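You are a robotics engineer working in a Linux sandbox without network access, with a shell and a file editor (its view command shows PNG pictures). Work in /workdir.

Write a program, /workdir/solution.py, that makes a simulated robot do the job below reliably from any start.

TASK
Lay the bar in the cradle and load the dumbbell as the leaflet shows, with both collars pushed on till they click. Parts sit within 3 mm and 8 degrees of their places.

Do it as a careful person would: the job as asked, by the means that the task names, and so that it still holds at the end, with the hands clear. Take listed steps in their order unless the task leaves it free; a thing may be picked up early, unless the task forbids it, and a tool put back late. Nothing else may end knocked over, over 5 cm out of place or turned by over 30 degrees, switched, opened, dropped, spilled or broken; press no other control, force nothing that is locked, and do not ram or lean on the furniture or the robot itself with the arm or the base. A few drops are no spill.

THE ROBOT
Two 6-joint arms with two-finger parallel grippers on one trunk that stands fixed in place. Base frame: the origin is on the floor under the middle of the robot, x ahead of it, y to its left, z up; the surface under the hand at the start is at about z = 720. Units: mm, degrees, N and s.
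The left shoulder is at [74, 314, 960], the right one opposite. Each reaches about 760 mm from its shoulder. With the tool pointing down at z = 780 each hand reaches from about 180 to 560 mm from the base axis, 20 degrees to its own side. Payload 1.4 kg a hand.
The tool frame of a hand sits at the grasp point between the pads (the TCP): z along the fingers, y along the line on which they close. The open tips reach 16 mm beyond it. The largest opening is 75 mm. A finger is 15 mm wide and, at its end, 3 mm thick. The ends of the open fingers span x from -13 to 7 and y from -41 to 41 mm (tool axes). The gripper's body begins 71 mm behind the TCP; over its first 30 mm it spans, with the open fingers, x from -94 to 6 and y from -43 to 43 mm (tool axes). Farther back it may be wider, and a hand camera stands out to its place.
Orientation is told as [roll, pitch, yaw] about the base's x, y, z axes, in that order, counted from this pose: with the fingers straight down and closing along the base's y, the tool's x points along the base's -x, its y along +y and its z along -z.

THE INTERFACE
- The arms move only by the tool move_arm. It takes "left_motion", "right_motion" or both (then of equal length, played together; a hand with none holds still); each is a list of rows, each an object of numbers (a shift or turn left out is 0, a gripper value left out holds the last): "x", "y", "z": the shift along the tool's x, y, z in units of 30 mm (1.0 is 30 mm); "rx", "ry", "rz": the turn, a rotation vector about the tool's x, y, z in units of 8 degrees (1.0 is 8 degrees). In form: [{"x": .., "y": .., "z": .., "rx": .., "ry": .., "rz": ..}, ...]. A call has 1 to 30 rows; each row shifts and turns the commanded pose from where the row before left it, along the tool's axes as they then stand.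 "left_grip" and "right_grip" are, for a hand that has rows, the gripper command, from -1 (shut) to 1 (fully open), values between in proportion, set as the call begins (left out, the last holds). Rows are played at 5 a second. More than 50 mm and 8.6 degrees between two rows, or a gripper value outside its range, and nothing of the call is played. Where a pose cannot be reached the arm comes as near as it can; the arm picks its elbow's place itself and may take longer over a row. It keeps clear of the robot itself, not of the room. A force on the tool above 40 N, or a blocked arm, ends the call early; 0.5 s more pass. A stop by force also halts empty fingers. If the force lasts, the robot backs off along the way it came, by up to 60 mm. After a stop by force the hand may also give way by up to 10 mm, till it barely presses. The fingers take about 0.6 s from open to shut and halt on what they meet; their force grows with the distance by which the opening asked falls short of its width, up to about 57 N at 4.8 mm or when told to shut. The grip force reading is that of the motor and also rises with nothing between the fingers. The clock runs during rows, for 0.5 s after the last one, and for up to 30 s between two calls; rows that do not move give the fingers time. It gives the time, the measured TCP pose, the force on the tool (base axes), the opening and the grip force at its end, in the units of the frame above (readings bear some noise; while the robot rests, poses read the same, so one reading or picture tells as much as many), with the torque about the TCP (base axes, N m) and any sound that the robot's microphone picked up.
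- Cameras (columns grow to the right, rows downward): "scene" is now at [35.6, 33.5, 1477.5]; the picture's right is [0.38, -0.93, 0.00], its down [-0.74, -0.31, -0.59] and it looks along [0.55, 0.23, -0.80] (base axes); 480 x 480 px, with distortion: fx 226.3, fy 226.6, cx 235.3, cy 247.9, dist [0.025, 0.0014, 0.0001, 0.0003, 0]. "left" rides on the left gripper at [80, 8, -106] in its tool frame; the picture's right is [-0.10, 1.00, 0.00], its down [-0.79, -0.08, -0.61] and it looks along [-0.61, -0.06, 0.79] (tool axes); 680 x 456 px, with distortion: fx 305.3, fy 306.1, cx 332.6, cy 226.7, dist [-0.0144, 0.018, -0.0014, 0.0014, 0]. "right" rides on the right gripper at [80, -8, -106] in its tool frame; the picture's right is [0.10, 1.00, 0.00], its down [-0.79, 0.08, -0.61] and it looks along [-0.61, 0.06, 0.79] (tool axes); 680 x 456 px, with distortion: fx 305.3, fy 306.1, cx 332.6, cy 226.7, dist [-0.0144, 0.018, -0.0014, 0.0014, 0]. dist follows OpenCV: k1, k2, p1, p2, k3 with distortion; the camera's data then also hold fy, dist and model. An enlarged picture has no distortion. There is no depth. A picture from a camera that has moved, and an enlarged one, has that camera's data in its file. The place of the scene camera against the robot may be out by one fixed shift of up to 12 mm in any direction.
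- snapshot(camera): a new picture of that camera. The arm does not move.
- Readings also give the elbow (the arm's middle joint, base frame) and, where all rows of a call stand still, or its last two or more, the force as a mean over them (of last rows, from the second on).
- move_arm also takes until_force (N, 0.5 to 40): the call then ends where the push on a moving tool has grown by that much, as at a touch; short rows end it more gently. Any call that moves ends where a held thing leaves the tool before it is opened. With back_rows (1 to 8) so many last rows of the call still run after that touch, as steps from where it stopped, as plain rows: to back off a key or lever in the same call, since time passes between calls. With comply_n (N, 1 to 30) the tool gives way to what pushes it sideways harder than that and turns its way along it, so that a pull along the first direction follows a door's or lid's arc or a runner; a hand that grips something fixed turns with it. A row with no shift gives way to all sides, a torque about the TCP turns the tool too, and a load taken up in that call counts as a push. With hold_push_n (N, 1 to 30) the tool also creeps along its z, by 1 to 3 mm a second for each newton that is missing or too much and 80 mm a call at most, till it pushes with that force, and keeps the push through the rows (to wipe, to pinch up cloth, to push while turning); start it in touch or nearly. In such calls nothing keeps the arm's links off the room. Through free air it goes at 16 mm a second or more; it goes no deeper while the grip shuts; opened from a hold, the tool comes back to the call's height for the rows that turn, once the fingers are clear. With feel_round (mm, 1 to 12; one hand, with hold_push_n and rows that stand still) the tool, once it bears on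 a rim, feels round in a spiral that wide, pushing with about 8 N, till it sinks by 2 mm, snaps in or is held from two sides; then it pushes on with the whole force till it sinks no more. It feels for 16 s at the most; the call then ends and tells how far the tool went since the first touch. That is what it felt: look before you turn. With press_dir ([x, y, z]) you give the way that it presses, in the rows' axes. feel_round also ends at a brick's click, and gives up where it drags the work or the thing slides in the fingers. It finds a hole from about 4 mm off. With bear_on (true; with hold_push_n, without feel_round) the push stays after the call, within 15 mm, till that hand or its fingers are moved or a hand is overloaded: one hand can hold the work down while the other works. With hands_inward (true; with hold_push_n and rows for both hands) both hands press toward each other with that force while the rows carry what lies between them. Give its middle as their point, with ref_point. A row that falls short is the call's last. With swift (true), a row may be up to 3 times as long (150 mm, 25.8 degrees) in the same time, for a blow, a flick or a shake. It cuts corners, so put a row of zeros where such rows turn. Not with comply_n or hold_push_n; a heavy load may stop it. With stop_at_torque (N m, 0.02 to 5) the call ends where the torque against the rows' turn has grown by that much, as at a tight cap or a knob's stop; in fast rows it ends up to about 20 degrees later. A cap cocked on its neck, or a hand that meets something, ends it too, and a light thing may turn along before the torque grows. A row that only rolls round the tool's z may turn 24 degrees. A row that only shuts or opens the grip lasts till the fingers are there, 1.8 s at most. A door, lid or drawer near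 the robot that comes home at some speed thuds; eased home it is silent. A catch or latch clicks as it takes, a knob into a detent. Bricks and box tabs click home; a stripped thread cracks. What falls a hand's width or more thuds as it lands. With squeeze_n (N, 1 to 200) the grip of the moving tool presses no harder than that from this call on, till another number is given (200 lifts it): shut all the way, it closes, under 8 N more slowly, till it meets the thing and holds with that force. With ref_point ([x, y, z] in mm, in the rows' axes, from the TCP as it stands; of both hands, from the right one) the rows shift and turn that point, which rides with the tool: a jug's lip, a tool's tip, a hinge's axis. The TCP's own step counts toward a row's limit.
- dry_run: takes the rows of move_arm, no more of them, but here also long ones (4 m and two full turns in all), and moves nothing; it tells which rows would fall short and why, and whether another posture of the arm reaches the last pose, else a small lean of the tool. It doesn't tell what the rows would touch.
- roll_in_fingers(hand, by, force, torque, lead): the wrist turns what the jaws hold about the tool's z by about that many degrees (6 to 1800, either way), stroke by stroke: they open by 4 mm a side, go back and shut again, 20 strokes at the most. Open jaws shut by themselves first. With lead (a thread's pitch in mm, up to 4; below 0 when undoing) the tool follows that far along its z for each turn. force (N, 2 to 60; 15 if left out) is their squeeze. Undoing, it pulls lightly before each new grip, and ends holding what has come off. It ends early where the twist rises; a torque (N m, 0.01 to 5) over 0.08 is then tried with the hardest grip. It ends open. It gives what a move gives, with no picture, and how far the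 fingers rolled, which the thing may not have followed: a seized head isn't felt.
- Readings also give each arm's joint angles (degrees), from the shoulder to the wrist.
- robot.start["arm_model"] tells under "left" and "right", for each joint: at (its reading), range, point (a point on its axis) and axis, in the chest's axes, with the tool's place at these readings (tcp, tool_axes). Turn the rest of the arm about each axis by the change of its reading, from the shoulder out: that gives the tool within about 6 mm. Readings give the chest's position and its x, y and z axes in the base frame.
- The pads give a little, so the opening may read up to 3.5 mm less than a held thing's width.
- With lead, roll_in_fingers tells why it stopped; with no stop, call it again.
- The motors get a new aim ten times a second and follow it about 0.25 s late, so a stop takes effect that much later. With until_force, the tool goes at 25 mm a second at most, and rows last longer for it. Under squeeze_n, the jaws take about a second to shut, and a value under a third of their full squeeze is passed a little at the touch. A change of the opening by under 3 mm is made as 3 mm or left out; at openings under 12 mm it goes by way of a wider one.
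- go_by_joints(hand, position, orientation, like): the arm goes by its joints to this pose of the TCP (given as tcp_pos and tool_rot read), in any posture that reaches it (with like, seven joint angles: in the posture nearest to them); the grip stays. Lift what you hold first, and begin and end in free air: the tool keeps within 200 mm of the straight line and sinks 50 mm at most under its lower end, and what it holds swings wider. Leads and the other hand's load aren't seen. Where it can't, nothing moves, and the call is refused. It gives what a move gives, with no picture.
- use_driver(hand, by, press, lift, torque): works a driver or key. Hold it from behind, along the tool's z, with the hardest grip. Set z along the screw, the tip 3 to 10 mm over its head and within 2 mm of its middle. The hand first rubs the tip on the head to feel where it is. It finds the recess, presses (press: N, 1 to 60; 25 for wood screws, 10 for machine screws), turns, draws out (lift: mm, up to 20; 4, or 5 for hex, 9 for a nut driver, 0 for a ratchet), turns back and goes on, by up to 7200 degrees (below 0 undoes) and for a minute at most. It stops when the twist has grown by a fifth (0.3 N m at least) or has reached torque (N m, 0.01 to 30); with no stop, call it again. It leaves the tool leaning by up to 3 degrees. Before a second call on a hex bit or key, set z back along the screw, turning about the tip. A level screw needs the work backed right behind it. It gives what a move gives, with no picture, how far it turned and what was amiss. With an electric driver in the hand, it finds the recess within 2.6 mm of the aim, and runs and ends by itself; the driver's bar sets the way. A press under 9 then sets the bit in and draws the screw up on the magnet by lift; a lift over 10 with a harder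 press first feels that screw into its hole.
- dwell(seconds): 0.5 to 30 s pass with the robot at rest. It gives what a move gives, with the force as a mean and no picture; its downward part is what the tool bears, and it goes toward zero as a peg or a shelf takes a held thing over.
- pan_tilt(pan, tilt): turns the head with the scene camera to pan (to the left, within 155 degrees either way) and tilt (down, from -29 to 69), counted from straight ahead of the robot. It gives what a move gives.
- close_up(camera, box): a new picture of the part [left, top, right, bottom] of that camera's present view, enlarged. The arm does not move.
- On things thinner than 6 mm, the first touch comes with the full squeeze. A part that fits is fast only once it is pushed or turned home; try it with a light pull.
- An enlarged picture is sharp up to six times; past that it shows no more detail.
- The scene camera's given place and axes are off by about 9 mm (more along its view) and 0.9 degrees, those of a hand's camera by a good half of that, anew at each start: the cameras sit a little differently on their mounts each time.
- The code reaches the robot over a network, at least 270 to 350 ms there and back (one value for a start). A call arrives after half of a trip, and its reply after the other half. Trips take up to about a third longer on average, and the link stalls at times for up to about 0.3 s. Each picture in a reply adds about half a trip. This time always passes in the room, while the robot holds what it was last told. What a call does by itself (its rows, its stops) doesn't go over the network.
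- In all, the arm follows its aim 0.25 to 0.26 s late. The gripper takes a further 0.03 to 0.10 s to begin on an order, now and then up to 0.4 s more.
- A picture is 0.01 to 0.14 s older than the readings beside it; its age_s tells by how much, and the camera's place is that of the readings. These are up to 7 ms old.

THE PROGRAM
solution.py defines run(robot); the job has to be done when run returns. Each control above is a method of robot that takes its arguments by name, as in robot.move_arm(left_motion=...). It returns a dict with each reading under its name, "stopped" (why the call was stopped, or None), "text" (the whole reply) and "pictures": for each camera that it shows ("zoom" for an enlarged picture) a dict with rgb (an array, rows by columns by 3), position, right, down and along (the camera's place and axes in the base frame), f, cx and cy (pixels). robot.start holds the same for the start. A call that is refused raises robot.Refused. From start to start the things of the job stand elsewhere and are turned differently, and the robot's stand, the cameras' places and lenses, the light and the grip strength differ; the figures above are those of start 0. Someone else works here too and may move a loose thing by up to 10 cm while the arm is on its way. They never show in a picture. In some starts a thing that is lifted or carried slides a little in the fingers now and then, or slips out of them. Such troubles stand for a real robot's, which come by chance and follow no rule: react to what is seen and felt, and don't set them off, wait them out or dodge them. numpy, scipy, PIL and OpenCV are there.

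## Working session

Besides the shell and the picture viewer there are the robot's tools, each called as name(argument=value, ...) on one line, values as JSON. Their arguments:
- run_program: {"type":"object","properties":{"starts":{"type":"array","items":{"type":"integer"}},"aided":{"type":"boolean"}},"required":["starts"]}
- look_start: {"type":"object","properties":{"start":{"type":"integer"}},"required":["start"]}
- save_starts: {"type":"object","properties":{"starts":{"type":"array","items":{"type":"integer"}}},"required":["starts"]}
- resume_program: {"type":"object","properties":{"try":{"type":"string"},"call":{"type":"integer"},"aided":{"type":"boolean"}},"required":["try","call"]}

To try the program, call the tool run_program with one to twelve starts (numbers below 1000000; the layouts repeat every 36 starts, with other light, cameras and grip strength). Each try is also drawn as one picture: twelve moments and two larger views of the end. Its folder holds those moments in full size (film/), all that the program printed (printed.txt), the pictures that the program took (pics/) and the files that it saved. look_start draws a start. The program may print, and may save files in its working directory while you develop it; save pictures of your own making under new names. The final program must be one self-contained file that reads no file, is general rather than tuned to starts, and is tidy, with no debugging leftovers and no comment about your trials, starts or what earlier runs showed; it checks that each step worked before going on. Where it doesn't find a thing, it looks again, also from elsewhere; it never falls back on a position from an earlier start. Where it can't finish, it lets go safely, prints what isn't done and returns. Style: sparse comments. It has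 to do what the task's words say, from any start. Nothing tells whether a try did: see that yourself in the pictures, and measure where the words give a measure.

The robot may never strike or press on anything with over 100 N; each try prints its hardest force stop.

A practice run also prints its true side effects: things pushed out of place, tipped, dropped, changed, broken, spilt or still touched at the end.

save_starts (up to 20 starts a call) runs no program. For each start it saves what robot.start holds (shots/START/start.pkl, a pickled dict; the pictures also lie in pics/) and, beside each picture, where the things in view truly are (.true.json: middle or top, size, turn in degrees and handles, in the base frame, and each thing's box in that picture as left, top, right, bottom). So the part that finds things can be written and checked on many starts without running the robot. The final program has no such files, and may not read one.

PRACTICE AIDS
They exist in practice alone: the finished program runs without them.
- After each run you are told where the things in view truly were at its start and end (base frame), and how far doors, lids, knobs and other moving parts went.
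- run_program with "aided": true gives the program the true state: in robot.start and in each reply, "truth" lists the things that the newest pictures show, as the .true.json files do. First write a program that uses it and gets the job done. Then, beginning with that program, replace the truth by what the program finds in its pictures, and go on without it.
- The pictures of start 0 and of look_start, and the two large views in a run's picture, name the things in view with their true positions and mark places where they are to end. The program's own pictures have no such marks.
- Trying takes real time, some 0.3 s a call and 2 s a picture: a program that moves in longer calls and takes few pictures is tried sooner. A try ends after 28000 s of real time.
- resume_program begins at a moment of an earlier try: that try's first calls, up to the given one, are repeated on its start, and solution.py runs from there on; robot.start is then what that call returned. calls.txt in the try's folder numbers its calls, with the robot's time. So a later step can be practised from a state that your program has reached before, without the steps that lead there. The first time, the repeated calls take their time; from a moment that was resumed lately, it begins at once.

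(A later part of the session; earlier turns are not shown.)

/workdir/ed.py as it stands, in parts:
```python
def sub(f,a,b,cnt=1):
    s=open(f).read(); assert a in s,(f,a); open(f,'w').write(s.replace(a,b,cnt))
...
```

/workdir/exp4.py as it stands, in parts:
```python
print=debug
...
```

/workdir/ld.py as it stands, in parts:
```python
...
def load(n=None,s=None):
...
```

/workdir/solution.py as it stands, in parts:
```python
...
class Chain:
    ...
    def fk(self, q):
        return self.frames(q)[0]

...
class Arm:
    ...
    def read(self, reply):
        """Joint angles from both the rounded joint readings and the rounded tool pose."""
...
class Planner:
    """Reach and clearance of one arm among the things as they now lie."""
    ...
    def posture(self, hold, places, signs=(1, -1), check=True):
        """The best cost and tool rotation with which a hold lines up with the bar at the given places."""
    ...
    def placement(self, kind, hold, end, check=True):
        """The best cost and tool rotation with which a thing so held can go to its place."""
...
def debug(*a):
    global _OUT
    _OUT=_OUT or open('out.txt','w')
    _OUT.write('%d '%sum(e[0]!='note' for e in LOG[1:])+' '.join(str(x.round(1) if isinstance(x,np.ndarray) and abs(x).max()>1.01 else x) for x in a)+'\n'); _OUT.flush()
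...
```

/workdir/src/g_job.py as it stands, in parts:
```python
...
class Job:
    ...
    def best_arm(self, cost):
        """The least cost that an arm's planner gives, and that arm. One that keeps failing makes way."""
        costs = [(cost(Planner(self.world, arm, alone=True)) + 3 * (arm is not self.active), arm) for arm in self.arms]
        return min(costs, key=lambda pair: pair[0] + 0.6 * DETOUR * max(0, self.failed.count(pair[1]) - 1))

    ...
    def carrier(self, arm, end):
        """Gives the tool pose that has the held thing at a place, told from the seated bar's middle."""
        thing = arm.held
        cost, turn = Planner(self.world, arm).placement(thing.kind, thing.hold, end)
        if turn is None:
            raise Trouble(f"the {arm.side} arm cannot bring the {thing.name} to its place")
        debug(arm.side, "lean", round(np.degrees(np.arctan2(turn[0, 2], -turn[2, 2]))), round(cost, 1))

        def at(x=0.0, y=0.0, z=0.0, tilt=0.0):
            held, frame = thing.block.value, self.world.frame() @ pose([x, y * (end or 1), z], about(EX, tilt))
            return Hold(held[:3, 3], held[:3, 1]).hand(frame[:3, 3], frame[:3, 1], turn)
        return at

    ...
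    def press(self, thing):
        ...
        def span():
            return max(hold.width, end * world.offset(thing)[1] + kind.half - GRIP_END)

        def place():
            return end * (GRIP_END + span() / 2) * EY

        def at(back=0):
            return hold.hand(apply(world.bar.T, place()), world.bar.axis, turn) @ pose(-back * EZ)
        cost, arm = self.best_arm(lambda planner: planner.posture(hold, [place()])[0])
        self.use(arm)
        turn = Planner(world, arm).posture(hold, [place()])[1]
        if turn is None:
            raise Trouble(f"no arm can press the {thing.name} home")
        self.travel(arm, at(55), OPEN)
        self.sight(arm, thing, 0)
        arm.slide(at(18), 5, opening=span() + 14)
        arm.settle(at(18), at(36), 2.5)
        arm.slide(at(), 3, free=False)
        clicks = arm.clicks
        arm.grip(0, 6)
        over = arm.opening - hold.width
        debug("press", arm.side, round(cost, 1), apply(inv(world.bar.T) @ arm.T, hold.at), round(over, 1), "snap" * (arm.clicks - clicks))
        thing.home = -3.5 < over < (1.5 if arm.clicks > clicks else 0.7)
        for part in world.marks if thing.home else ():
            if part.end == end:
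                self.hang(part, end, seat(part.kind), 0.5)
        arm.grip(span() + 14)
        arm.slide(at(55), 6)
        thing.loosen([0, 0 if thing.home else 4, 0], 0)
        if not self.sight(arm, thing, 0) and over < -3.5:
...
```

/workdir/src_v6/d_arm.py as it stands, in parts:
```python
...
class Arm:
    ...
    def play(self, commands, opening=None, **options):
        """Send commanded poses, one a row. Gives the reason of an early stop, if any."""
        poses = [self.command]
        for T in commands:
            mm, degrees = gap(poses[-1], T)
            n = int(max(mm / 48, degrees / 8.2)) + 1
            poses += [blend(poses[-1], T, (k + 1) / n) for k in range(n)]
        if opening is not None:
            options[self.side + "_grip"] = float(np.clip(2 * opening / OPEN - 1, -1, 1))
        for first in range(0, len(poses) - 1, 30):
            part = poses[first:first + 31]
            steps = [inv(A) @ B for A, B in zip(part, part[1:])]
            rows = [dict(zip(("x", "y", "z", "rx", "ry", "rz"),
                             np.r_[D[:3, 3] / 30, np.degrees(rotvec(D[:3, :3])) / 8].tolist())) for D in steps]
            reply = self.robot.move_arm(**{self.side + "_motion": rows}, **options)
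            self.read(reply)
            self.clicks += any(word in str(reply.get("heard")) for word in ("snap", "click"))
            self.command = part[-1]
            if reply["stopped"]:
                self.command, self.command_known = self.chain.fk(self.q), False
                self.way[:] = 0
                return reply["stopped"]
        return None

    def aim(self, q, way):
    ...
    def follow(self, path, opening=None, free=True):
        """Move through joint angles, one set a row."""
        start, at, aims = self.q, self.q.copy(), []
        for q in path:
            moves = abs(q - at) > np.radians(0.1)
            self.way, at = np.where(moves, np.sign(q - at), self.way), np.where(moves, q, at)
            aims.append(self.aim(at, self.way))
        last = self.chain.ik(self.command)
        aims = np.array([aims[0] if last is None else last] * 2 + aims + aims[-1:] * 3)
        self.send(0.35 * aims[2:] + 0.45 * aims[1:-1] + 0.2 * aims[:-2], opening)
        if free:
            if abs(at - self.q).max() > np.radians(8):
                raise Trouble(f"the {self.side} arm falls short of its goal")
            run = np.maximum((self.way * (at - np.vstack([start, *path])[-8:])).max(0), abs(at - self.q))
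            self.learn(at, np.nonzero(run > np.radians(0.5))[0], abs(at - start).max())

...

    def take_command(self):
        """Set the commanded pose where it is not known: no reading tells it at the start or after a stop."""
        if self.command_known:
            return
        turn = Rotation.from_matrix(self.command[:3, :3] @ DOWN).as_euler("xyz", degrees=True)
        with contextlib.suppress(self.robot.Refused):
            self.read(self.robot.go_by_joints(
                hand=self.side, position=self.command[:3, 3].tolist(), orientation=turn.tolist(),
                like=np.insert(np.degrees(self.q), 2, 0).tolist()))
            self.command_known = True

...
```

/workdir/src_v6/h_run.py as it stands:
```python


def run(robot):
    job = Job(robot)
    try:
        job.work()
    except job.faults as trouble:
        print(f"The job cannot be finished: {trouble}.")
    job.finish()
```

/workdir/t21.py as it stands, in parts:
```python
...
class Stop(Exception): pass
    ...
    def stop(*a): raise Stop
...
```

```bash
cd /workdir && python3 - <<'E'
import pickle,glob,re,collections
L=pickle.load(open('runs/047_start223/log.pkl','rb'))
calls=[e for e in L if e[0] not in('note',)]
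for i in range(0,16):
    n,kw,r=calls[i]
    print(i,n,{k:(len(v) if isinstance(v,list) else v) for k,v in kw.items()}, r.get('stopped'), r.get('left_tcp_pos'), r.get('left_tool_rot'), r.get('left_joint angles'), r.get('left_force'))
print(calls[8][2]['text'])
import numpy as np
np.set_printoptions(precision=1,suppress=True)
for e in L:
    if e[0]=='note' and e[1]=='follow' and e[2]['n']<20:
        print(e[2]['n'],e[2]['side'],np.degrees(e[2]['want']),np.degrees(e[2]['got']-e[2]['want']),e[2]['wantT'][:3,3])
E
```

```text
0 start {} None [297.3, 147.0, 1016.0] [-0.7, 0.0, -0.6] [28.3, 10.8, 0.0, 84.5, 84.3, 89.4, 27.7] [-0.8, 0.7, -0.5]
1 go_by_joints {'hand': 'left', 'position': 3, 'orientation': 3, 'like': 7} None [297.3, 146.7, 1016.1] [-0.8, 0.0, -0.7] [28.3, 10.8, 0.0, 84.5, 84.3, 89.3, 27.7] [-0.6, 0.3, 0.6]
2 move_arm {'left_motion': 22} None [166.9, 542.1, 1001.9] [0.7, 0.0, 50.0] [-63.5, 7.7, 0.0, 91.5, 80.7, 90.7, -13.5] [2.3, 2.1, 1.7]
3 go_by_joints {'hand': 'right', 'position': 3, 'orientation': 3, 'like': 7} None [166.9, 542.1, 1001.8] [0.7, 0.0, 50.0] [-63.6, 7.6, 0.0, 91.5, 80.7, 90.7, -13.5] [2.3, 3.3, 2.5]
4 move_arm {'right_motion': 23} None [166.6, 541.9, 1001.7] [0.7, 0.0, 50.0] [-63.6, 7.6, 0.0, 91.6, 80.7, 90.7, -13.6] [2.5, 2.9, 1.8]
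5 pan_tilt {'pan': 10, 'tilt': 56} None [166.5, 541.9, 1001.6] [0.7, 0.0, 50.0] [-63.6, 7.6, 0.0, 91.6, 80.7, 90.7, -13.6] [2.0, 3.5, 2.3]
6 snapshot {'camera': 'scene'} None None None None None
7 close_up {'camera': 'scene', 'box': 4} None None None None None
8 move_arm {'left_motion': 18, 'left_grip': 1.0} None [268.4, 280.1, 924.3] [-0.4, -28.5, -1.4] [6.0, -31.3, 0.0, 141.7, 41.2, 91.8, 4.1] [3.3, 1.7, 2.3]
9 snapshot {'camera': 'left'} None None None None None
10 move_arm {'left_motion': 10, 'left_grip': 1.0} None [302.9, 244.2, 877.0] [1.4, -29.6, 20.8] [20.3, -13.3, 0.0, 141.7, 29.3, 110.1, 37.5] [1.5, 2.3, 2.5]
11 snapshot {'camera': 'left'} None None None None None
12 move_arm {'left_motion': 11, 'left_grip': 1.0} None [397.8, 241.7, 816.0] [-19.0, -1.8, 39.1] [-1.4, 22.4, 0.0, 120.0, 24.4, 76.2, 39.0] [-5.3, -0.6, 1.0]
13 snapshot {'camera': 'left'} None None None None None
14 move_arm {'left_motion': 5, 'left_grip': 1.0} None [400.1, 225.4, 788.3] [-19.4, -1.2, 37.6] [1.0, 27.3, 0.0, 120.8, 18.5, 75.7, 40.1] [-0.7, 1.0, 2.8]
15 snapshot {'camera': 'left'} None None None None None
clock: 38.1
left_tcp_pos: [268.4, 280.1, 924.3]
left_tool_rot: [-0.4, -28.5, -1.4]
left_force: [3.3, 1.7, 2.3]
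left_ft_torque: [-0.02, 0.1, -0.1]
left_opening: 74.9
left_grasp_force: 0.1
left_joint angles: [6.0, -31.3, 0.0, 141.7, 41.2, 91.8, 4.1]
left_elbow: [-56.9, 312.1, 1186.1]
left hand out of reach, approached as far as the arm can: row 16 (row 16: the arm would meet the robot's body; short by 7.0 mm and 1.0 degrees)
right_tcp_pos: [168.6, -537.8, 999.1]
right_tool_rot: [0.3, 0.4, -50.0]
right_force: [1.4, -2.3, 0.8]
right_ft_torque: [-0.07, 0.02, -0.06]
right_opening: 74.9
right_grasp_force: 0.1
right_joint angles: [-63.3, 7.5, 0.0, 92.3, 80.7, 89.8, -13.3]
right_elbow: [84.0, -348.9, 1221.8]
left joints allow a turn about the tool's z of: [140.0, -120.0]
chest position: [0.2, -0.1, 960.1]
chest axes: [[1.0, 0.0, 0.0], [0.0, 1.0, 0.0], [0.0, 0.0, 1.0]]
head pan, tilt: [10.0, 56.0]
2 left [-63.2   7.6  91.9  80.5  90.  -13.2] [-0.3 -0.  -0.4  0.2  0.7 -0.3] [ 169.9  539.9 1000. ]
4 right [-63.2   7.6  91.9  80.5  90.  -13.2] [ 0.   0.1  0.2  0.1 -0.1  0. ] [ 169.9 -539.9 1000. ]
8 left [  8.6 -32.9 143.1  40.   92.8   4.9] [-2.6  1.6 -1.4  1.2 -1.  -0.8] [267.2 273.2 923.2]
10 left [ 22.1 -13.2 141.7  28.7 110.5  37.6] [-1.8 -0.   0.   0.6 -0.4 -0.1] [301.1 237.7 879.9]
12 left [ -0.   22.4 120.4  23.8  75.2  38.6] [-1.4 -0.  -0.4  0.6  1.   0.4] [393.6 232.7 817.5]
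14 left [  1.2  27.3 120.9  18.   75.7  39.9] [-0.2  0.  -0.   0.5  0.   0.2] [399.5 225.5 790.5]
16 left [  2.3  31.2 120.3  14.8  75.5  40.7] [-0.2 -0.  -0.1  0.3  0.   0.1] [403.6 219.8 772. ]
17 left [  3.6  37.  119.1   9.8  75.8  42. ] [-0.1 -0.5  0.4  0.1  0.2  0.2] [410.1 211.9 743.8]
```

```bash
cd /workdir && python3 - <<'E'
from ed import *
sub('src/d_arm.py','''            if reply["stopped"]:
                self.command, self.command_known = self.chain.fk(self.q), False
                self.way[:] = 0
                return reply["stopped"]
        return None
''','''            if reply["stopped"] or "out of reach" in reply["text"]:
                self.lose_command()
                return reply["stopped"]
        return None
''')
sub('src/d_arm.py','''np.radians(8):
                raise''','''np.radians(8):
                self.lose_command()
                raise''')
sub('src/d_arm.py','''    def take_command(self):
        """Set the commanded pose where it is not known: no reading tells it at the start or after a stop."""
''','''    def lose_command(self):
        self.command, self.command_known, self.way = self.chain.fk(self.q), False, np.zeros(6)

    def take_command(self):
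        """Set the commanded pose where it is not known: no reading tells it at the start or after a move cut short."""
''')
sub('src/h_run.py','except job.faults as trouble','except Exception as trouble')
sub('src/g_job.py','''        cost, turn = Planner(self.world, arm).placement(thing.kind, thing.hold, end)
''','''        turn = Planner(self.world, arm).placement(thing.kind, thing.hold, end)[1]
''')
sub('src/g_job.py',', round(cost, 1))\n\n        def at(x',')\n\n        def at(x')
sub('src/g_job.py','''        cost, arm = self.best_arm(lambda planner: planner.posture(hold, [place()])[0])
''','''        arm = self.best_arm(lambda planner: planner.posture(hold, [place()])[0])[1]
''')
sub('src/g_job.py','debug("press", arm.side, round(cost, 1), ','debug("press", arm.side, 0, ')
E
python3 final.py; python3 -m pyflakes solution.py 2>&1 | head; cat src/b_shapes.py src/c_view.py
```

```text
1831 lines; longest 119
python3.13: No module named pyflakes


# ---------------------------------------------------------------- shapes

def box(xs, ys, zs):
    return np.stack(np.meshgrid(xs, ys, zs, indexing="ij"), -1).reshape(-1, 3).astype(float)


def lathe(profile, n=48):
    """Points of a solid turned about y, from (radius, y) pairs."""
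    a = np.arange(n) * 2 * np.pi / n
    return np.vstack([np.c_[r * np.cos(a), np.full(n, y), r * np.sin(a)] for r, y in profile])


class Shape:
    """A union of convex solids, with sample points along their edges."""

    def __init__(self, solids, step=2.5):
        self.planes, rows = [], []
        for k, points in enumerate(solids):
            hull = ConvexHull(points)
            normals = hull.equations[:, :3]
            self.planes.append(np.unique(hull.equations.round(4), axis=0))
            for i, m in zip(*np.nonzero(hull.neighbors > np.arange(len(normals))[:, None])):
                j = hull.neighbors[i, m]
                if normals[i] @ normals[j] < 0.9999:
                    a, b = points[np.delete(hull.simplices[i], m)]
                    n = max(1, round(norm(b - a) / step))
                    rest = [*unit(b - a), *normals[i], *normals[j], k]
                    rows += [[*(a + (b - a) * (t + 0.5) / n), *rest] for t in range(n)]
        self.points, self.tangent, self.face1, self.face2, solid = np.hsplit(np.array(rows), [3, 6, 9, 12])
        self.solid = solid[:, 0]
        self.few = np.random.default_rng(0).permutation(self.points)[:500]
        self.radius = np.linalg.norm(self.points, axis=1).max()

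    def hides(self, eye, points, grow, far=1.0, own=None):
        """Which sight lines meet the shape before far times the distance of their point."""
        hidden = np.zeros(len(points), bool)
        if not len(points) or np.linalg.norm(np.cross(unit(points - eye), eye), axis=1).min() > self.radius + grow:
            return hidden
        for k, planes in enumerate(self.planes):
            rate = (points - eye) @ planes[:, :3].T + 1e-9
            t = (grow - planes[:, :3] @ eye - planes[:, 3]) / rate
            hit = np.where(rate < 0, t, 0).max(1) < np.where(rate > 0, t, far).min(1)
            hidden |= hit if own is None else hit & (own != k)
        return hidden

    def outline(self, eye, creases=False):
        """Silhouette points seen from eye, with their outward normals; on request all sharp edges too."""
        sight = eye - self.points
        first, second = ((sight * face).sum(1) > 0 for face in (self.face1, self.face2))
        sharp = creases & first & ((self.face1 * self.face2).sum(1) < 0.5)
        i = np.nonzero((first != second) | sharp)[0]
        i = i[~self.hides(eye, self.points[i], 0.4, 1.0 if creases else 3.0, self.solid[i])]
        normals = unit(np.cross(self.tangent[i], sight[i]))
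        return self.points[i], normals * np.sign((normals * (self.face1[i] + self.face2[i])).sum(1))[:, None]

    def distance(self, points):
        return np.min([(points @ p[:, :3].T + p[:, 3]).max(1) for p in self.planes], axis=0)


GRIP_END, SHOULDER, BAR_END, SLEEVE, GRIP = 58.0, 66.0, 119.0, 12.5, 14.0
SEAT_HEIGHT = 68.0
TIP = 16.0


def forked_stand(base, inner, outer, top, mouth, notch):
    """A plate with two notched posts."""
    solids = [base]
    for s in (-1, 1):
        ys = (s * inner, s * outer)
        solids.append(box((-24, 24), ys, (1, notch)))
        horn = ((25.8, 1), (25.8, top), (mouth, top), (15, top - 4.7), (15, 1))
        solids += [np.array([[t * x, y, z] for y in ys for x, z in horn]) for t in (-1, 1)]
    return solids


def bar_solids():
    solids = [lathe([(GRIP, -59), (GRIP, 59)], 32)]
    for s in (-1, 1):
        solids.append(lathe([(20.8, s * GRIP_END), (20.8, s * SHOULDER)], 32))
        solids.append(lathe([(SLEEVE, s * 65), (SLEEVE, s * (BAR_END - 2)), (SLEEVE - 2, s * BAR_END)], 32))
    return solids


def disc(radius, half, chamfer):
    r, h = radius - chamfer, half - chamfer
    return [lathe([(r, -half), (radius, -h), (radius, h), (r, half)], 2 * int(radius))]


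# Sections of a finger: z, front x, back x, inner y, outer y.
FINGER = [(TIP, 6.7, -5.6, 0.0, 2.8), (-11.3, 7, -29.1, 0.9, 7.5), (-45, 7, -56.6, 2.7, 21.7), (-64, 7, -94, 4, 30)]


def finger_solids(opening, sections):
    return [np.array([[x, s * (opening / 2 + y), z] for z, front, back, inner, outer in sections[k:k + 2]
                      for x in (front, back) for y in (inner, outer)])
            for s in (-1, 1) for k in range(len(sections) - 1)]


@functools.lru_cache(maxsize=200)
def finger_shape(opening):
    return Shape(finger_solids(opening, FINGER[:3]), 1.5)


@functools.lru_cache(maxsize=200)
def hand_shape(opening, camera_y=None):
    wide = max(52, opening / 2 + 31)
    solids = [box((-100, 8), (-wide, wide), (-95, -62)), box((-100, -14), (-30, 30), (-200, -95))]
    if camera_y is not None:
        solids.append(box((70, 98), (camera_y - 14, camera_y + 14), (-128, -98)))
    return Shape(finger_solids(opening, FINGER) + solids, 7)


class Kind:
    def __init__(self, colour, solids, radius=0.0, half=0.0, weight=0.0, slot_height=0.0, step=2.5):
        self.colour, self.shape = colour, Shape(solids, step)
        self.radius, self.half, self.weight, self.slot_height = radius, half, weight, slot_height
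        if slot_height:
            walls = box((-0.66 * radius, 0.66 * radius), (-half - 5, half + 5), (-slot_height, -0.6 * radius))
            self.slot = Kind("wood", [walls], step=4)


CRADLE = Kind("dark", forked_stand(box((-44.8, 44.8), (-60, 60), (0, 5.7)), 43.1, 56.9, 73.8, 19.2, 51)
              + [box((-66.2, 66.2), (-11.2, 11.2), (0, 3))])
BAR = Kind("steel", bar_solids(), 21, BAR_END, 5.3)
BLUE = Kind("blue", disc(47.7, 7, 2), 48, 7, 4.9, 58, 1.5)
YELLOW = Kind("yellow", disc(36.8, 5.5, 2), 37, 5.5, 2.5, 47, 1.5)
PLATES = (BLUE, YELLOW)
COLLAR = Kind("red", disc(21.8, 11, 1.6), 22, 11, 0.5, 32, 1.5)
BAR_REST = Kind("wood", forked_stand(box((-26, 26), (-55, 55), (0, 6)), 41.2, 52.8, 34, 16, 18))
LEAFLET = Kind("paper", [np.array([[x, y, z] for y in (-210, 210) for x, z in ((0, 0), (193, 0), (134, 265))], float)],
               step=8)


# ---------------------------------------------------------------- pictures

PAINTS = ("blue", "yellow", "red")


def ramp(x, low, high):
    return np.clip((x - low) / (high - low), 0, 1)


def chroma(rgb):
    """Blue against red, green against both, and brightness, all as logarithms."""
    r, g, b = np.moveaxis(np.log(np.asarray(rgb, np.float32) + 6), -1, 0)
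    return np.stack([b - r, g - (r + b) / 2, g], -1)


def likeness(colour, c, table, gloss):
    """How well colours suit a material, judged against the colour of the table. Pure white counts as gloss."""
    u, v, w = np.moveaxis(c - table, -1, 0)
    glare = gloss * ramp(c[..., 2], 5.49, 5.53)
    if colour == "blue":
        return np.maximum(ramp(u, 0.5, 0.8), 0.6 * glare)
    if colour == "yellow":
        return np.maximum(ramp(v - 0.1 * u, 0.09, 0.2) * ramp(w, -1.6, -1.1) * ramp(-u, 0, 0.15), glare)
    if colour == "red":
        return ramp(-v - 0.3 * u, 0.17, 0.35) * ramp(-v, 0.05, 0.15) * ramp(0.3 * v - u, -0.25, -0.1)
    if colour == "wood":
        return ramp(-u - 2 * v, 0.08, 0.18) * ramp(v, -0.2, -0.1) * ramp(w, -1.0, -0.7) * ramp(u, -0.8, -0.6)
    if colour == "paper":
        return ramp(0.15 * u - v, 0.025, 0.055) * ramp(u, -0.03, 0.03) * ramp(-u, -0.4, -0.3) * ramp(w, -0.5, -0.3)
    grey = ramp(u, 0.1, 0.22) * ramp(-u, -0.8, -0.6)
    if colour == "dark":
        return grey * ramp(-w, -0.2, 0.1)
    if colour == "finger":
        return np.maximum(ramp(-w, 0.1, 0.8), 0.7 * grey)
    return grey * ramp(w, -0.6, -0.25)


def sample(image, uv):
    uv = np.asarray(uv, np.float32)
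    return cv2.remap(image, uv[..., 0], uv[..., 1], cv2.INTER_LINEAR, borderMode=cv2.BORDER_REPLICATE)


class View:
    """A picture without distortion, and the camera's pose as the robot tells it."""

    def __init__(self, camera, picture):
        self.camera = camera
        rgb, self.f = np.ascontiguousarray(picture["rgb"]), picture["f"]
        self.centre = np.array([picture["cx"], picture["cy"]]) - 0.5
        self.size = np.array(rgb.shape[1::-1])
        if picture.get("dist") is not None:
            ideal = np.array([[self.f, 0, self.centre[0]], [0, self.f, self.centre[1]], [0, 0, 1]])
            K = ideal.copy()
            K[1, 1] = picture.get("fy", self.f)
            maps = cv2.initUndistortRectifyMap(K, np.array(picture["dist"], float), None, ideal,
                                               rgb.shape[1::-1], cv2.CV_32FC1)
            rgb = cv2.remap(rgb, *maps, cv2.INTER_CUBIC, borderMode=cv2.BORDER_REPLICATE)
        self.rgb = cv2.GaussianBlur(rgb.astype(np.float32), (0, 0), 0.7)
        axes = np.array([picture[k] for k in ("right", "down", "along")], float).T
        self.told = pose(picture["position"], Rotation.from_matrix(axes).as_matrix())
        self.chroma = chroma(self.rgb)
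        self.gloss = 0.8 * ramp((self.rgb[..., 1] > 240).mean(), 0.16, 0.06)
        self.light = min(1.0, self.rgb.mean() / 105)
        self.table = None
        self._maps = {}

    def project(self, X):
        return X[..., :2] / np.maximum(X[..., 2:], 1) * self.f + self.centre

    def shows(self, X, border=5):
        uv = self.project(X)
        return (X[..., 2] > 25) & (uv > border).all(-1) & (uv < self.size - 1 - border).all(-1)

    def map(self, colour, blur=0):
        if (colour, blur) not in self._maps:
            self._maps[colour, blur] = (cv2.blur(self.map(colour), (2 * blur + 1,) * 2) if blur else
                                        np.float32(likeness(colour, self.chroma, self.table, self.gloss)))
        return self._maps[colour, blur]

    def contrast(self, colour, uv, normals, width):
        """For each candidate outline: how much more the inside has the colour than the outside."""
        image = self.map(colour, int(width * 0.7))
        return (sample(image, uv - width * normals) - sample(image, uv + width * normals)).mean(-1)

    def stands_out(self, colour, X, normals):
        """The contrast of outlines given in the camera's frame."""
        return self.contrast(colour, self.project(X), unit(normals[:, :2]), max(2.5, 3 * self.f / X[..., 2].mean()))

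    def edges(self, colour, uv, normals, reach):
        """For every half pixel along each normal: where the likeliest edge nearby lies, and how clear it is."""
        t = np.arange(-2 * reach - 7, 2 * reach + 8) / 2
        line = uv[:, None] + normals[:, None] * t[:, None]
        along = normals[:, None, ::-1] * [1, -1]
        rgb = sum(sample(self.rgb, line + k * along) for k in (-1, 0, 1)) / 3
        c = chroma(rgb)
        like = likeness(colour, c, self.table, self.gloss)
        sheen = 0.5 * ramp(c[..., 2] - self.table[2], 0.1, 0.3) * ramp(c[..., 0] - self.table[0], 0, 0.15)
        inside, outside = np.maximum(like, sheen * (colour in PAINTS))[:, 3:-11], like[:, 12:-2]
        suits = (inside + 0.2) * (1.15 - outside) + {"steel": 0.8, "finger": 0.3, "dark": 0.4}.get(colour, 0)
        slope = np.linalg.norm(rgb[:, 2:] - rgb[:, :-2], axis=-1)
        a, b, c, t = slope[:, 5:-7], slope[:, 6:-6], slope[:, 7:-5], t[7:-7]
        sharp = 1 - np.minimum(slope[:, 1:-11], slope[:, 11:-1]) / (b + 1e-6)
        clear = ((b >= a) & (b > c)) * ramp(b / self.light, 2.5, 14) * ramp(sharp, 0.35, 0.75) * np.minimum(suits, 1)
        place = t + 0.25 * np.clip((a - c) / np.minimum(a - 2 * b + c, -1e-6), -1, 1)
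        best = (clear[:, None] / (1 + ((t - t[:, None]) / 2) ** 2)).argmax(2)
        return np.take_along_axis(place, best, 1), np.take_along_axis(clear, best, 1)


# ---------------------------------------------------------------- estimation

def twist(d):
    return pose(d[:3], rot(d[3:]))


def adjoint(T):
    R = T[:3, :3]
    return np.block([[R, np.cross(T[:3, 3], R.T).T], [np.zeros((3, 3)), R]])


def spread(mm, degrees):
    """Covariance of a twist."""
    return np.diag(np.r_[np.broadcast_to(mm, 3), np.radians(np.broadcast_to(degrees, 3))] ** 2)


class Filter:
    """One Kalman filter over all poses and calibration terms, in blocks of six."""

    def __init__(self):
        self.blocks = []
        self.cov = np.zeros((0, 0))

    def add(self, value, cov):
        block = types.SimpleNamespace(value=value, at=slice(len(self.cov), len(self.cov) + 6))
        self.blocks.append(block)
        self.cov = np.pad(self.cov, (0, 6))
        self.loosen(block, cov)
        return block

    def loosen(self, block, cov):
        self.cov[block.at, block.at] += cov

    def rows(self, *parts):
        H = np.zeros((6, len(self.cov)))
        for block, matrix in parts:
            H[:, block.at] += matrix
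        return H

    def reset(self, block, value, H, cov):
        """Give a block a new value, whose error is H times the state's plus noise."""
        F = np.eye(len(self.cov))
        F[block.at] = H
        self.cov = F @ self.cov @ F.T
        block.value = value
        self.loosen(block, cov)

    def update(self, H, prior, moved, posterior):
        """Take in that H times the state, of covariance prior, was found to have moved."""
        gain = self.cov @ H.T @ np.linalg.inv(prior)
        self.cov -= gain @ (prior - posterior) @ gain.T
        self.cov = (self.cov + self.cov.T) / 2
        step = gain @ moved
        for block in self.blocks:
            d = step[block.at]
            if block.value.ndim == 1:
                block.value = block.value + d
                continue
            block.value, carry = block.value @ twist(d), adjoint(inv(twist(d)))
            self.cov[block.at] = carry @ self.cov[block.at]
            self.cov[:, block.at] = self.cov[:, block.at] @ carry.T


def image_outline(view, M, outline, most=None):
    """Pixels of a body's outline, their normals, and their change with a twist of the body."""
    points, normals = (a[::len(a) // most + 1] if most else a for a in outline(M))
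    X, R = apply(M, points), M[:3, :3]
    rates = (R[None, :2] - (X[:, :2] / X[:, 2:])[..., None] * R[2]) * (view.f / X[:, 2])[:, None, None]
    rates = np.concatenate([rates, np.cross(points[:, None], rates)], -1)
    return view.project(X), unit((normals @ R.T)[:, :2]), rates


def rough_fit(view, M, prior, outlines):
    """The twist from the pose M (camera frame) that best lays coloured outlines on the picture."""
    rng = np.random.default_rng(0)
    stiffness = np.linalg.inv(prior)
    d, cov = np.zeros(6), prior * 1.5
    for _ in range(10):
        parts = [(colour, *image_outline(view, M @ twist(d), outline, 120)) for colour, outline in outlines]
        parts = [part for part in parts if len(part[1]) >= 15]
        if not parts:
            return None
        tries = rng.normal(size=(700, 6)) @ np.linalg.cholesky(cov).T
        merit, widest = -0.004 * (((d + tries) @ stiffness) * (d + tries)).sum(1), 0
        for colour, uv, normals, rates in parts:
            J = np.einsum("ni,nij->nj", normals, rates)
            width = np.sqrt(((J @ cov) * J).sum(1).mean())
            widest = max(widest, width)
            moved = uv + (rates @ tries.T).transpose(2, 0, 1)
            merit += view.contrast(colour, moved, normals, np.clip(width / 2, 2.5, 10)) / len(parts) ** 0.5
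        if widest < 2:
            break
        best = tries[np.argsort(-merit)[:20]]
        d, cov = d + best[:6].mean(0), np.cov(best.T) + 0.08 * cov
    return d


def edge_fit(view, colour, M, prior, outline, d, reach, starts):
    """Improve the twist d on the picture's edges, from a number of starts around it."""
    uv, normals, rates = image_outline(view, M @ twist(d), outline, 400)
    if len(uv) < 15:
        return None
    place, clear = view.edges(colour, uv, normals, reach)
    # Points on one stretch of outline err together, so they share one vote.
    alike = (normals @ normals.T - 1) / 0.35 ** 2 - ((uv - uv[:, None]) ** 2).sum(2) / (2 * 40 ** 2)
    vote = 1 / (4 + np.exp(alike).sum(1))
    # The last unknown is a common shift of all edges, as blur and glare make it.
    J = np.c_[np.einsum("ni,nij->nj", normals, rates), np.ones(len(uv))]
    base = np.pad(np.linalg.inv(prior), (0, 1))
    base[6, 6] = 0.35 ** -2
    scatter = np.linalg.cholesky(np.linalg.inv(base / 4 + J.T @ J / len(J) * (4 / reach) ** 2))
    steps = np.random.default_rng(0).normal(size=(starts, 7)) @ scatter.T * np.linspace(0, 1.2, starts)[:, None]
    d, i, squares = np.r_[d, 0], np.arange(len(J)), (J[:, :, None] * J[:, None]).reshape(-1, 49)

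    def nearest():
        at = steps @ J.T
        j = np.rint(2 * (at + reach)).astype(int).clip(0, 4 * reach)
        return place[i, j], clear[i, j], place[i, j] - at
    for scale in (3, 2, 1.5, 1.2, 1.2):
        offset, good, miss = nearest()
        weight = vote * good / (1 + (miss / scale) ** 2) ** 2 / 0.22 ** 2
        info = base + (weight @ squares).reshape(-1, 7, 7)
        steps = np.linalg.solve(info, ((weight * offset) @ J - base @ d)[..., None])[..., 0]
    _, good, miss = nearest()
    scores = (vote * good * np.exp(-0.5 * miss ** 2)).sum(1) - 0.08 * (((d + steps) @ base) * (d + steps)).sum(1)
    k = scores.argmax()
    found = (abs(miss[k]) < 1.3) & (good[k] > 0.15)
    washed_out = sample(view.rgb, (uv + normals * (J @ steps[k])[:, None])[None])[0].min(1) > 235
    return types.SimpleNamespace(twist=(d + steps[k])[:6], cov=np.linalg.inv(info[k])[:6, :6], score=scores[k],
                                 support=vote @ found / (vote @ np.where(washed_out & ~found, 0.2, 1)))


def fit_outline(view, colour, M, prior, outline):
    """Fit a body's pose in the camera's frame to the edges in the picture.

    Gives the twist from M, its covariance, a score and the share of the outline that lies on edges,
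    or None if too little of the body is in view.
    """
    improve = functools.partial(edge_fit, view, colour, M, prior, outline)
    rough = rough_fit(view, M, prior, [(colour, outline)])
    fits = [improve(np.zeros(6), 10, 80), improve(np.zeros(6), 26, 200), rough is not None and improve(rough, 10, 80)]
    fit = max(filter(None, [improve(f.twist, 5, 30) for f in fits if f]), key=lambda f: f.score, default=None)
    return fit and improve(fit.twist, 3, 1)
```

```bash
cd /workdir && cat src/e_world.py
```

```text
# ---------------------------------------------------------------- the things on the table

class Thing:
    def __init__(self, filt, name, kind):
        self.filter, self.name, self.kind = filt, name, kind
        self.block = filt.add(np.eye(4), spread(1, 1))
        self.known = self.in_slot = self.home = False
        self.holder = self.hold = self.end = None
        self.refuted, self.support = [], 0.0
        self.slot = Thing(filt, "slot", kind.slot) if kind.slot_height else None

    @property
    def T(self):
        return self.holder.T @ self.block.value if self.holder else self.block.value

    @property
    def centre(self):
        return self.T[:3, 3]

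    @property
    def axis(self):
        return self.T[:3, 1]

    def rates(self):
        H = self.filter.rows((self.block, adjoint(self.T)))
        return H + self.holder.rates() if self.holder else H

    def put(self, T, cov, rates):
        """Believe the thing to be at T, within cov of a body whose errors have the given rates."""
        self.filter.reset(self.block, T, adjoint(inv(T)) @ rates, cov)
        self.holder, self.known = None, True

    def mark_slot(self):
        if self.known and self.in_slot:
            self.slot.put(self.T, spread(1, 1), self.rates())

    def pass_to(self, holder, cov):
        T = self.T
        H = adjoint(inv(T)) @ (self.rates() - (holder.rates() if holder else 0))
        self.filter.reset(self.block, inv(holder.T) @ T if holder else T, H, cov)
        self.holder = holder

    def loosen(self, mm, degrees):
        self.filter.loosen(self.block, spread(mm, degrees))

    def slack(self, play):
        """Covariance of a slide along the sleeve, between the fingers or over the table, or else of any move."""
        if self.end:
            return spread([0, play, 0], 0)
        cov = spread(play, play)
        if self.holder or self.in_slot:
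            normal = self.block.value[1 if self.holder else 2, :3]
            cov[:3, :3] -= play ** 2 * np.outer(normal, normal)
            cov[3:, 3:] = np.radians(play) ** 2 * np.outer(normal, normal)
        if self.holder and self.kind in PLATES:
            # A plate slides the way its weight pulls; other shifts are more likely a sheen on its rim.
            cov[:3, :3] = cov[:3, :3] / 14 + play ** 2 * np.outer(*[self.T[2, :3] * [1, 0, 1]] * 2)
        cov[4] = cov[:, 4] = 0
        return cov


def ways_to_lie(kind, fallen):
    """Height, rotation and covariance of the poses in which a thing may be found."""
    if kind is BAR and fallen:
        return [(height, about(EZ, a) @ about(EX, tilt), spread([6, 8, 7], [6, 0.1, 4]))
                for height, tilt in ((38, 12), (50, 22), (85, 0)) for a in range(0, 360 if tilt else 180, 6)]
    if kind is BAR:
        return [(25, about(EZ, a), spread([5, 7, 5], [3, 0.1, 3])) for a in range(0, 180, 4)]
    if kind is LEAFLET:
        return [(0, about(EZ, a), spread([6, 6, 3], [1, 1, 3])) for a in range(-42, 43, 3)]
    if not kind.radius:
        return [(0, about(EZ, a), spread([4, 4, 0.1], [0.05, 0.05, 3])) for a in range(-90, 90, 6)]
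    if not fallen:
        turn = 15 if kind is COLLAR else 5
        return [(kind.slot_height, about(EZ, a), spread([5, 5, 0.5], [1, 0.1, turn])) for a in range(-90, 90, 10)]
    ways = [(kind.half + 2, about(EX, 90), spread([5, 3, 5], [6, 0.1, 6]))]
    for tilt in (0, 30, 60):
        height = kind.radius * np.cos(np.radians(tilt)) + kind.half * np.sin(np.radians(tilt)) + 5
        ways += [(height, about(EZ, a) @ about(EX, tilt), spread(7, [12, 0.1, 12]))
                 for a in range(0, 360 if tilt else 180, 10 + tilt // 3)]
    return ways


class World:
    """What is known of the things and the cameras."""

    def __init__(self, robot):
        self.robot, self.filter = robot, Filter()
        self.arms = {side: Arm(robot, side, self.filter) for side in ("left", "right")}
        self.head = self.filter.add(np.eye(4), spread([8, 8, 13], 0.8))
        self.whole = {camera: View(camera, p) for camera, p in robot.start["pictures"].items()}
        self.table = {}
        self.cradle, self.bar = self.new("cradle", CRADLE), self.new("bar", BAR)
        self.parts = {kind: [self.new(name, kind) for _ in range(2)]
                      for name, kind in (("blue plate", BLUE), ("yellow plate", YELLOW), ("collar", COLLAR))}
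        self.leaflet, self.bar_rest = self.new("leaflet", LEAFLET), self.new("bar rest", BAR_REST)
        self.marks = [self.cradle, *sum(self.parts.values(), []), self.bar, self.bar_rest]
        self.others = [self.leaflet, *(t.slot for t in self.marks if t.slot)]

    def new(self, name, kind):
        return Thing(self.filter, name, kind)

    @property
    def things(self):
        return [t for t in self.marks + self.others if t.known]

    def frame(self):
        """The pose of the bar in its seat."""
        return self.cradle.T @ pose(SEAT_HEIGHT * EZ) if self.bar.end is None else self.bar.T

    def offset(self, thing):
        return apply(inv(self.frame()), thing.centre)

    def eye(self, view):
        arm = self.arms.get(view.camera)
        return arm.camera if arm else view.told @ self.head.value

    def eye_rates(self, view):
        arm = self.arms.get(view.camera)
        H = self.filter.rows((arm.mount if arm else self.head, adjoint(self.eye(view))))
        return H + arm.rates() if arm else H

    def take(self, camera, points=None):
        """A new picture, enlarged round the given points if there are any."""
        if points is None:
            view = self.whole[camera] = View(camera, self.robot.snapshot(camera=camera)["pictures"][camera])
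        else:
            whole = self.whole[camera]
            uv = whole.project(apply(inv(self.eye(whole)), points)).clip(0, whole.size)
            size = whole.size * np.clip((np.ptp(uv, axis=0) / whole.size).max() + 0.05, 1 / 6, 1)
            corner = ((uv.min(0) + uv.max(0) - size) / 2).clip(0, whole.size - size)
            reply = self.robot.close_up(camera=camera, box=np.r_[corner, corner + size].round().astype(int).tolist())
            view = View(camera, reply["pictures"]["zoom"])
        return self.adopt(view)

    def adopt(self, view):
        """Bring the arm's state up to the picture and find the table's colour in it."""
        if view.camera in self.arms:
            self.arms[view.camera].sync(view)
        grid = box(np.arange(260, 680, 9), np.arange(-260, 480, 9), [TABLE])
        eye = self.eye(view)
        grid = grid[view.shows(apply(inv(eye), grid))]
        grid = grid[~self.hidden(eye[:3, 3], grid, self.screens())]
        view.table = self.table.get(view.camera, np.array([-0.32, 0.07, 4.9]))
        if len(grid) > 40:
            colours = sample(view.rgb, view.project(apply(inv(eye), grid))[None])[0]
            colours = chroma(colours[colours.max(1) < 250])
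            for tolerance in (0.1 if view.camera in self.table else 0.22, 0.1):
                near = (abs(colours - view.table) < [tolerance, 0.07, 1.0]).all(1)
                if near.sum() > 30:
                    view.table = self.table[view.camera] = np.median(colours[near], axis=0)
        return view

    def screens(self, but=None):
        """What may hide a thing's outline: bodies before it, and those of its colour behind it."""
        found = [(hand_shape(round(arm.opening)), inv(arm.T), 0.5 if but and but.holder is arm else 2.5, 1.0)
                 for arm in self.arms.values()]
        return found + [(t.kind.shape, inv(t.T), 0.8, 3.0 if but and t.kind is but.kind else 1.0)
                        for t in self.things if not but or t not in (but, but.slot)]

    @staticmethod
    def hidden(eye, points, screens):
        hidden = np.zeros(len(points), bool)
        for shape, into, grow, far in screens:
            hidden |= shape.hides(apply(into, eye), apply(into, points), grow, far)
        return hidden

    def outliner(self, view, thing):
        """Gives the visible outline of a thing for its pose in the camera's frame."""
        eye, screens = self.eye(view), self.screens(thing)
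        floor = TABLE + (thing.kind.slot_height * 0.55 if thing.in_slot else -50)

        def outline(M):
            points, normals = thing.kind.shape.outline(inv(M)[:3, 3], thing.kind in (BAR, CRADLE) and thing.known)
            X = apply(M, points)
            keep = view.shows(X) & (apply(eye, X)[:, 2] > floor)
            keep[keep] = ~self.hidden(eye[:3, 3], apply(eye, X[keep]), screens)
            return points[keep], normals[keep]
        return outline

    def register(self, view):
        """Line a picture up with all things at once, where the camera's place among them is vague."""
        def in_room(thing):
            outline, T = self.outliner(view, thing), thing.T

            def placed(M):
                points, normals = outline(M @ T)
                return apply(T, points), normals @ T[:3, :3].T
            return placed

        things = [t for t in self.marks if t.known and not t.holder]
        outlines, M = [(t.kind.colour, in_room(t)) for t in things], inv(self.eye(view))
        H = np.mean([t.rates() for t in things], axis=0) - self.eye_rates(view)
        H[3:] = -self.eye_rates(view)[3:]
        H[:3] -= np.mean([np.cross(t.centre, t.rates()[3:].T).T for t in things], axis=0)
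        prior = H @ self.filter.cov @ H.T
        moved = rough_fit(view, M, prior, outlines)
        if moved is not None:
            info = np.linalg.inv(prior)
            for _, outline in outlines:
                _, normals, rates = image_outline(view, M @ twist(moved), outline)
                J = np.einsum("ni,nij->nj", normals, rates)
                J /= np.linalg.norm(J[:, :3], axis=1, keepdims=True)
                info += J.T @ J / max(len(J), 150) / 3 ** 2
            self.filter.update(H, prior, moved, np.linalg.inv(info))

    def fit(self, view, colour, T, rates, size, outline, slack=0.0):
        """Fit one body to a picture; None if it is not in view."""
        M = inv(self.eye(view)) @ T
        H = adjoint(inv(T)) @ (rates - self.eye_rates(view))
        depth = np.r_[inv(M)[:3, 3] * 0.12 / size, 0, 0, 0]
        prior = H @ self.filter.cov @ H.T + spread(0.15, 20 / size) + np.outer(depth, depth) + slack
        fit = fit_outline(view, colour, M, prior, outline)
        if fit:
            fit.support *= fit.twist @ np.linalg.solve(prior, fit.twist) < 50
            fit.accept = lambda: self.filter.update(H, prior, fit.twist, fit.cov)
        return fit

    def observe(self, view, thing, play=0.0):
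        """Whether a thing is seen at its place, or moved by about play mm from it; None if it is not in view."""
        kind = thing.kind
        body = view, kind.colour, thing.T, thing.rates(), kind.shape.radius, self.outliner(view, thing)
        least, slack = 0.5 if kind is CRADLE else 0.65, thing.slack(play)
        fit, moved = self.fit(*body), play and self.fit(*body, slack)
        thing.merit = fit and fit.support
        if moved and moved.support >= least and (not fit or moved.score > 1.06 * fit.score + 0.3):
            fit = moved
            self.filter.loosen(thing.block, slack)
            thing.merit = 1 + fit.support
        if fit and fit.support >= least:
            fit.accept()
            thing.mark_slot()
            thing.support = fit.support
        return fit and bool(fit.support >= least)

    def observe_fingers(self, view):
        arm = self.arms[view.camera]

        def outline(M):
            points, normals = finger_shape(arm.opening).outline(inv(M)[:3, 3])
            keep = (points[:, 2] > -40) & view.shows(apply(M, points))
            return points[keep], normals[keep]
        fit = self.fit(view, "finger", arm.T, arm.rates(), 80, outline)
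        if fit and fit.support > 0.65:
            fit.accept()

    def look(self, camera, thing=None, play=0.0):
        """Take a picture and fit all that it shows. Tells whether the given thing was seen."""
        view = self.take(camera)
        if self.cradle.known and self.observe(view, self.cradle) is False:
            self.filter.loosen(self.arms[camera].drift, 6 * DRIFT)
            if not self.observe(view, self.cradle):
                self.filter.loosen(self.arms[camera].drift, -6 * DRIFT)
        order = sorted((t for t in self.marks[1:] if t.known), key=lambda t: t is not thing)
        return {t: self.observe(view, t, play * (t is thing)) for t in order}.get(thing)

    def plausible(self, view, thing, centres):
        """Low for places where another thing accounts for the colour, or where a closer look found nothing."""
        rivals = [(t.kind.shape, inv(t.T), 25 * (t.kind.colour == "wood"), 3.0)
                  for t in self.things if t.kind.colour in (thing.kind.colour, "paper")]
        odd = self.hidden(self.eye(view)[:3, 3], centres, rivals)
        for spot in thing.refuted if view.camera == "scene" else ():
            odd |= np.linalg.norm(centres - spot, axis=1) < 40
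        return np.where(odd, 0.35, 1.0)

    def candidates(self, view, thing, area, fallen):
        """Poses in an area (x and y limits) of the table that suit a thing's colour, with their covariance."""
        kind, eye = thing.kind, self.eye(view)
        into, middle = inv(eye), kind.shape.points.mean(0)
        found = []
        for cell in box(*(np.arange(low + 42, high + 42, 84) for low, high in area), [TABLE]):
            for height, R, cov in ways_to_lie(kind, fallen):
                T, shifts = pose(cell + height * EZ, R), box(*[np.arange(-42, 42, 4)] * 2, [0])
                X = apply(into, apply(T, middle) + shifts)
                scale = view.f / max(X[:, 2].mean(), 100)
                shifts = shifts[(sample(view.map(kind.colour, int(8 * scale) * 2), view.project(X)[None])[0] > 0.2)
                                & view.shows(X)]
                if not len(shifts):
                    continue
                points, normals = kind.shape.outline(apply(inv(T), eye[:3, 3]))
                skip = len(points) // 80 + 1
                merit = view.stands_out(kind.colour, apply(into, apply(T, points[::skip]) + shifts[:, None]),
                                        normals[::skip] @ (into @ T)[:3, :3].T)
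                merit *= self.plausible(view, thing, apply(T, middle) + shifts)
                found.append((merit.max(), shifted(T, shifts[merit.argmax()]), cov))
        return [(T, cov) for merit, T, cov in sorted(found, key=first)[-10:] if merit > 0.1]

    def search(self, view, thing, area, fallen=False):
        """Seek a thing anywhere in an area, as it is laid out and, on request, as it may have fallen."""
        kind, eye = thing.kind, self.eye(view)
        thing.known, thing.holder, best = False, None, (0.0,)
        for lies in (False, True) if fallen and kind.radius else (False,):
            thing.in_slot = bool(kind.slot_height) and not lies
            outline = self.outliner(view, thing)
            for T, cov in self.candidates(view, thing, area, lies):
                fit = fit_outline(view, kind.colour, inv(eye) @ T, cov + spread(2, 0.3), outline)
                if fit:
                    M = inv(eye) @ T @ twist(fit.twist)
                    points, normals = outline(M)
                    share = len(points) / len(kind.shape.outline(inv(M)[:3, 3])[0])
                    if share > 0.3:
                        merit = view.stands_out(kind.colour, apply(M, points)[None], normals @ M[:3, :3].T)[0]
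                        TRACE.append((thing.name, lies, merit, fit.support, share, (eye @ M)[:3, 3], (eye @ M)[:3, 1]))  # dev
                        merit *= fit.support * min(1, share + 0.4) * (0.9 if lies else 1)
                        merit *= self.plausible(view, thing, apply(eye @ M, kind.shape.points.mean(0)[None]))[0]
                        best = max(best, (merit, eye @ M, cov, thing.in_slot), key=first)
        thing.merit = best[0]
        if best[0] < {"paper": 0.08, "wood": 0.13, "steel": 0.15}.get(kind.colour, 0.25):
            return False
        _, T, cov, thing.in_slot = best
        if thing.in_slot or not kind.radius:
            ray = T[:3, 3] - eye[:3, 3]
            T = upright(shifted(T, ray * (TABLE + kind.slot_height - T[2, 3]) / ray[2]), kind.slot_height)
        # An error of the camera moves the find along the table.
        ray = T[:3, 3] - eye[:3, 3]
        flat = np.zeros((6, 6))
        flat[:3, :3], flat[5, 5] = np.eye(3) - np.outer(ray, EZ) / ray[2], 1
        at = pose(T[:3, 3])
        thing.put(T, cov, adjoint(at) @ flat @ adjoint(inv(at)) @ self.eye_rates(view))
        thing.mark_slot()
        return True
```

```bash
cd /workdir && cp -r src src_v7 && grep -n "debug\|TRACE\|sys\.\|pickle\|open(" solution.py; python3 - <<'E'
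import ast,builtins
src=open('/workdir/solution.py').read()
t=ast.parse(src)
import collections
loads=collections.Counter(n.id for n in ast.walk(t) if isinstance(n,ast.Name) and isinstance(n.ctx,ast.Load))
attrs=collections.Counter(n.attr for n in ast.walk(t) if isinstance(n,ast.Attribute) and isinstance(n.ctx,ast.Load))
for n in ast.walk(t):
    if isinstance(n,(ast.FunctionDef,ast.ClassDef)) and not loads[n.name] and not attrs[n.name] and not n.name.startswith('__'): print('unused def',n.name)
    if isinstance(n,ast.Attribute) and isinstance(n.ctx,ast.Store) and not attrs[n.attr]: print('unused attr',n.attr,n.lineno)
for f in ast.walk(t):
    if isinstance(f,ast.FunctionDef):
        st={n.id for n in ast.walk(f) if isinstance(n,ast.Name) and isinstance(n.ctx,ast.Store)}|{a.arg for a in f.args.args}
        ld={n.id for n in ast.walk(f) if isinstance(n,ast.Name) and isinstance(n.ctx,ast.Load)}
        u=st-ld-{'_','self'}
        if u: print(f.name,u)
for n in t.body:
    if isinstance(n,ast.Assign):
        for m in ast.walk(n):
            if isinstance(m,ast.Name) and isinstance(m.ctx,ast.Store) and not loads[m.id]: print('unused global',m.id)
E
```

```text
(no output)
```

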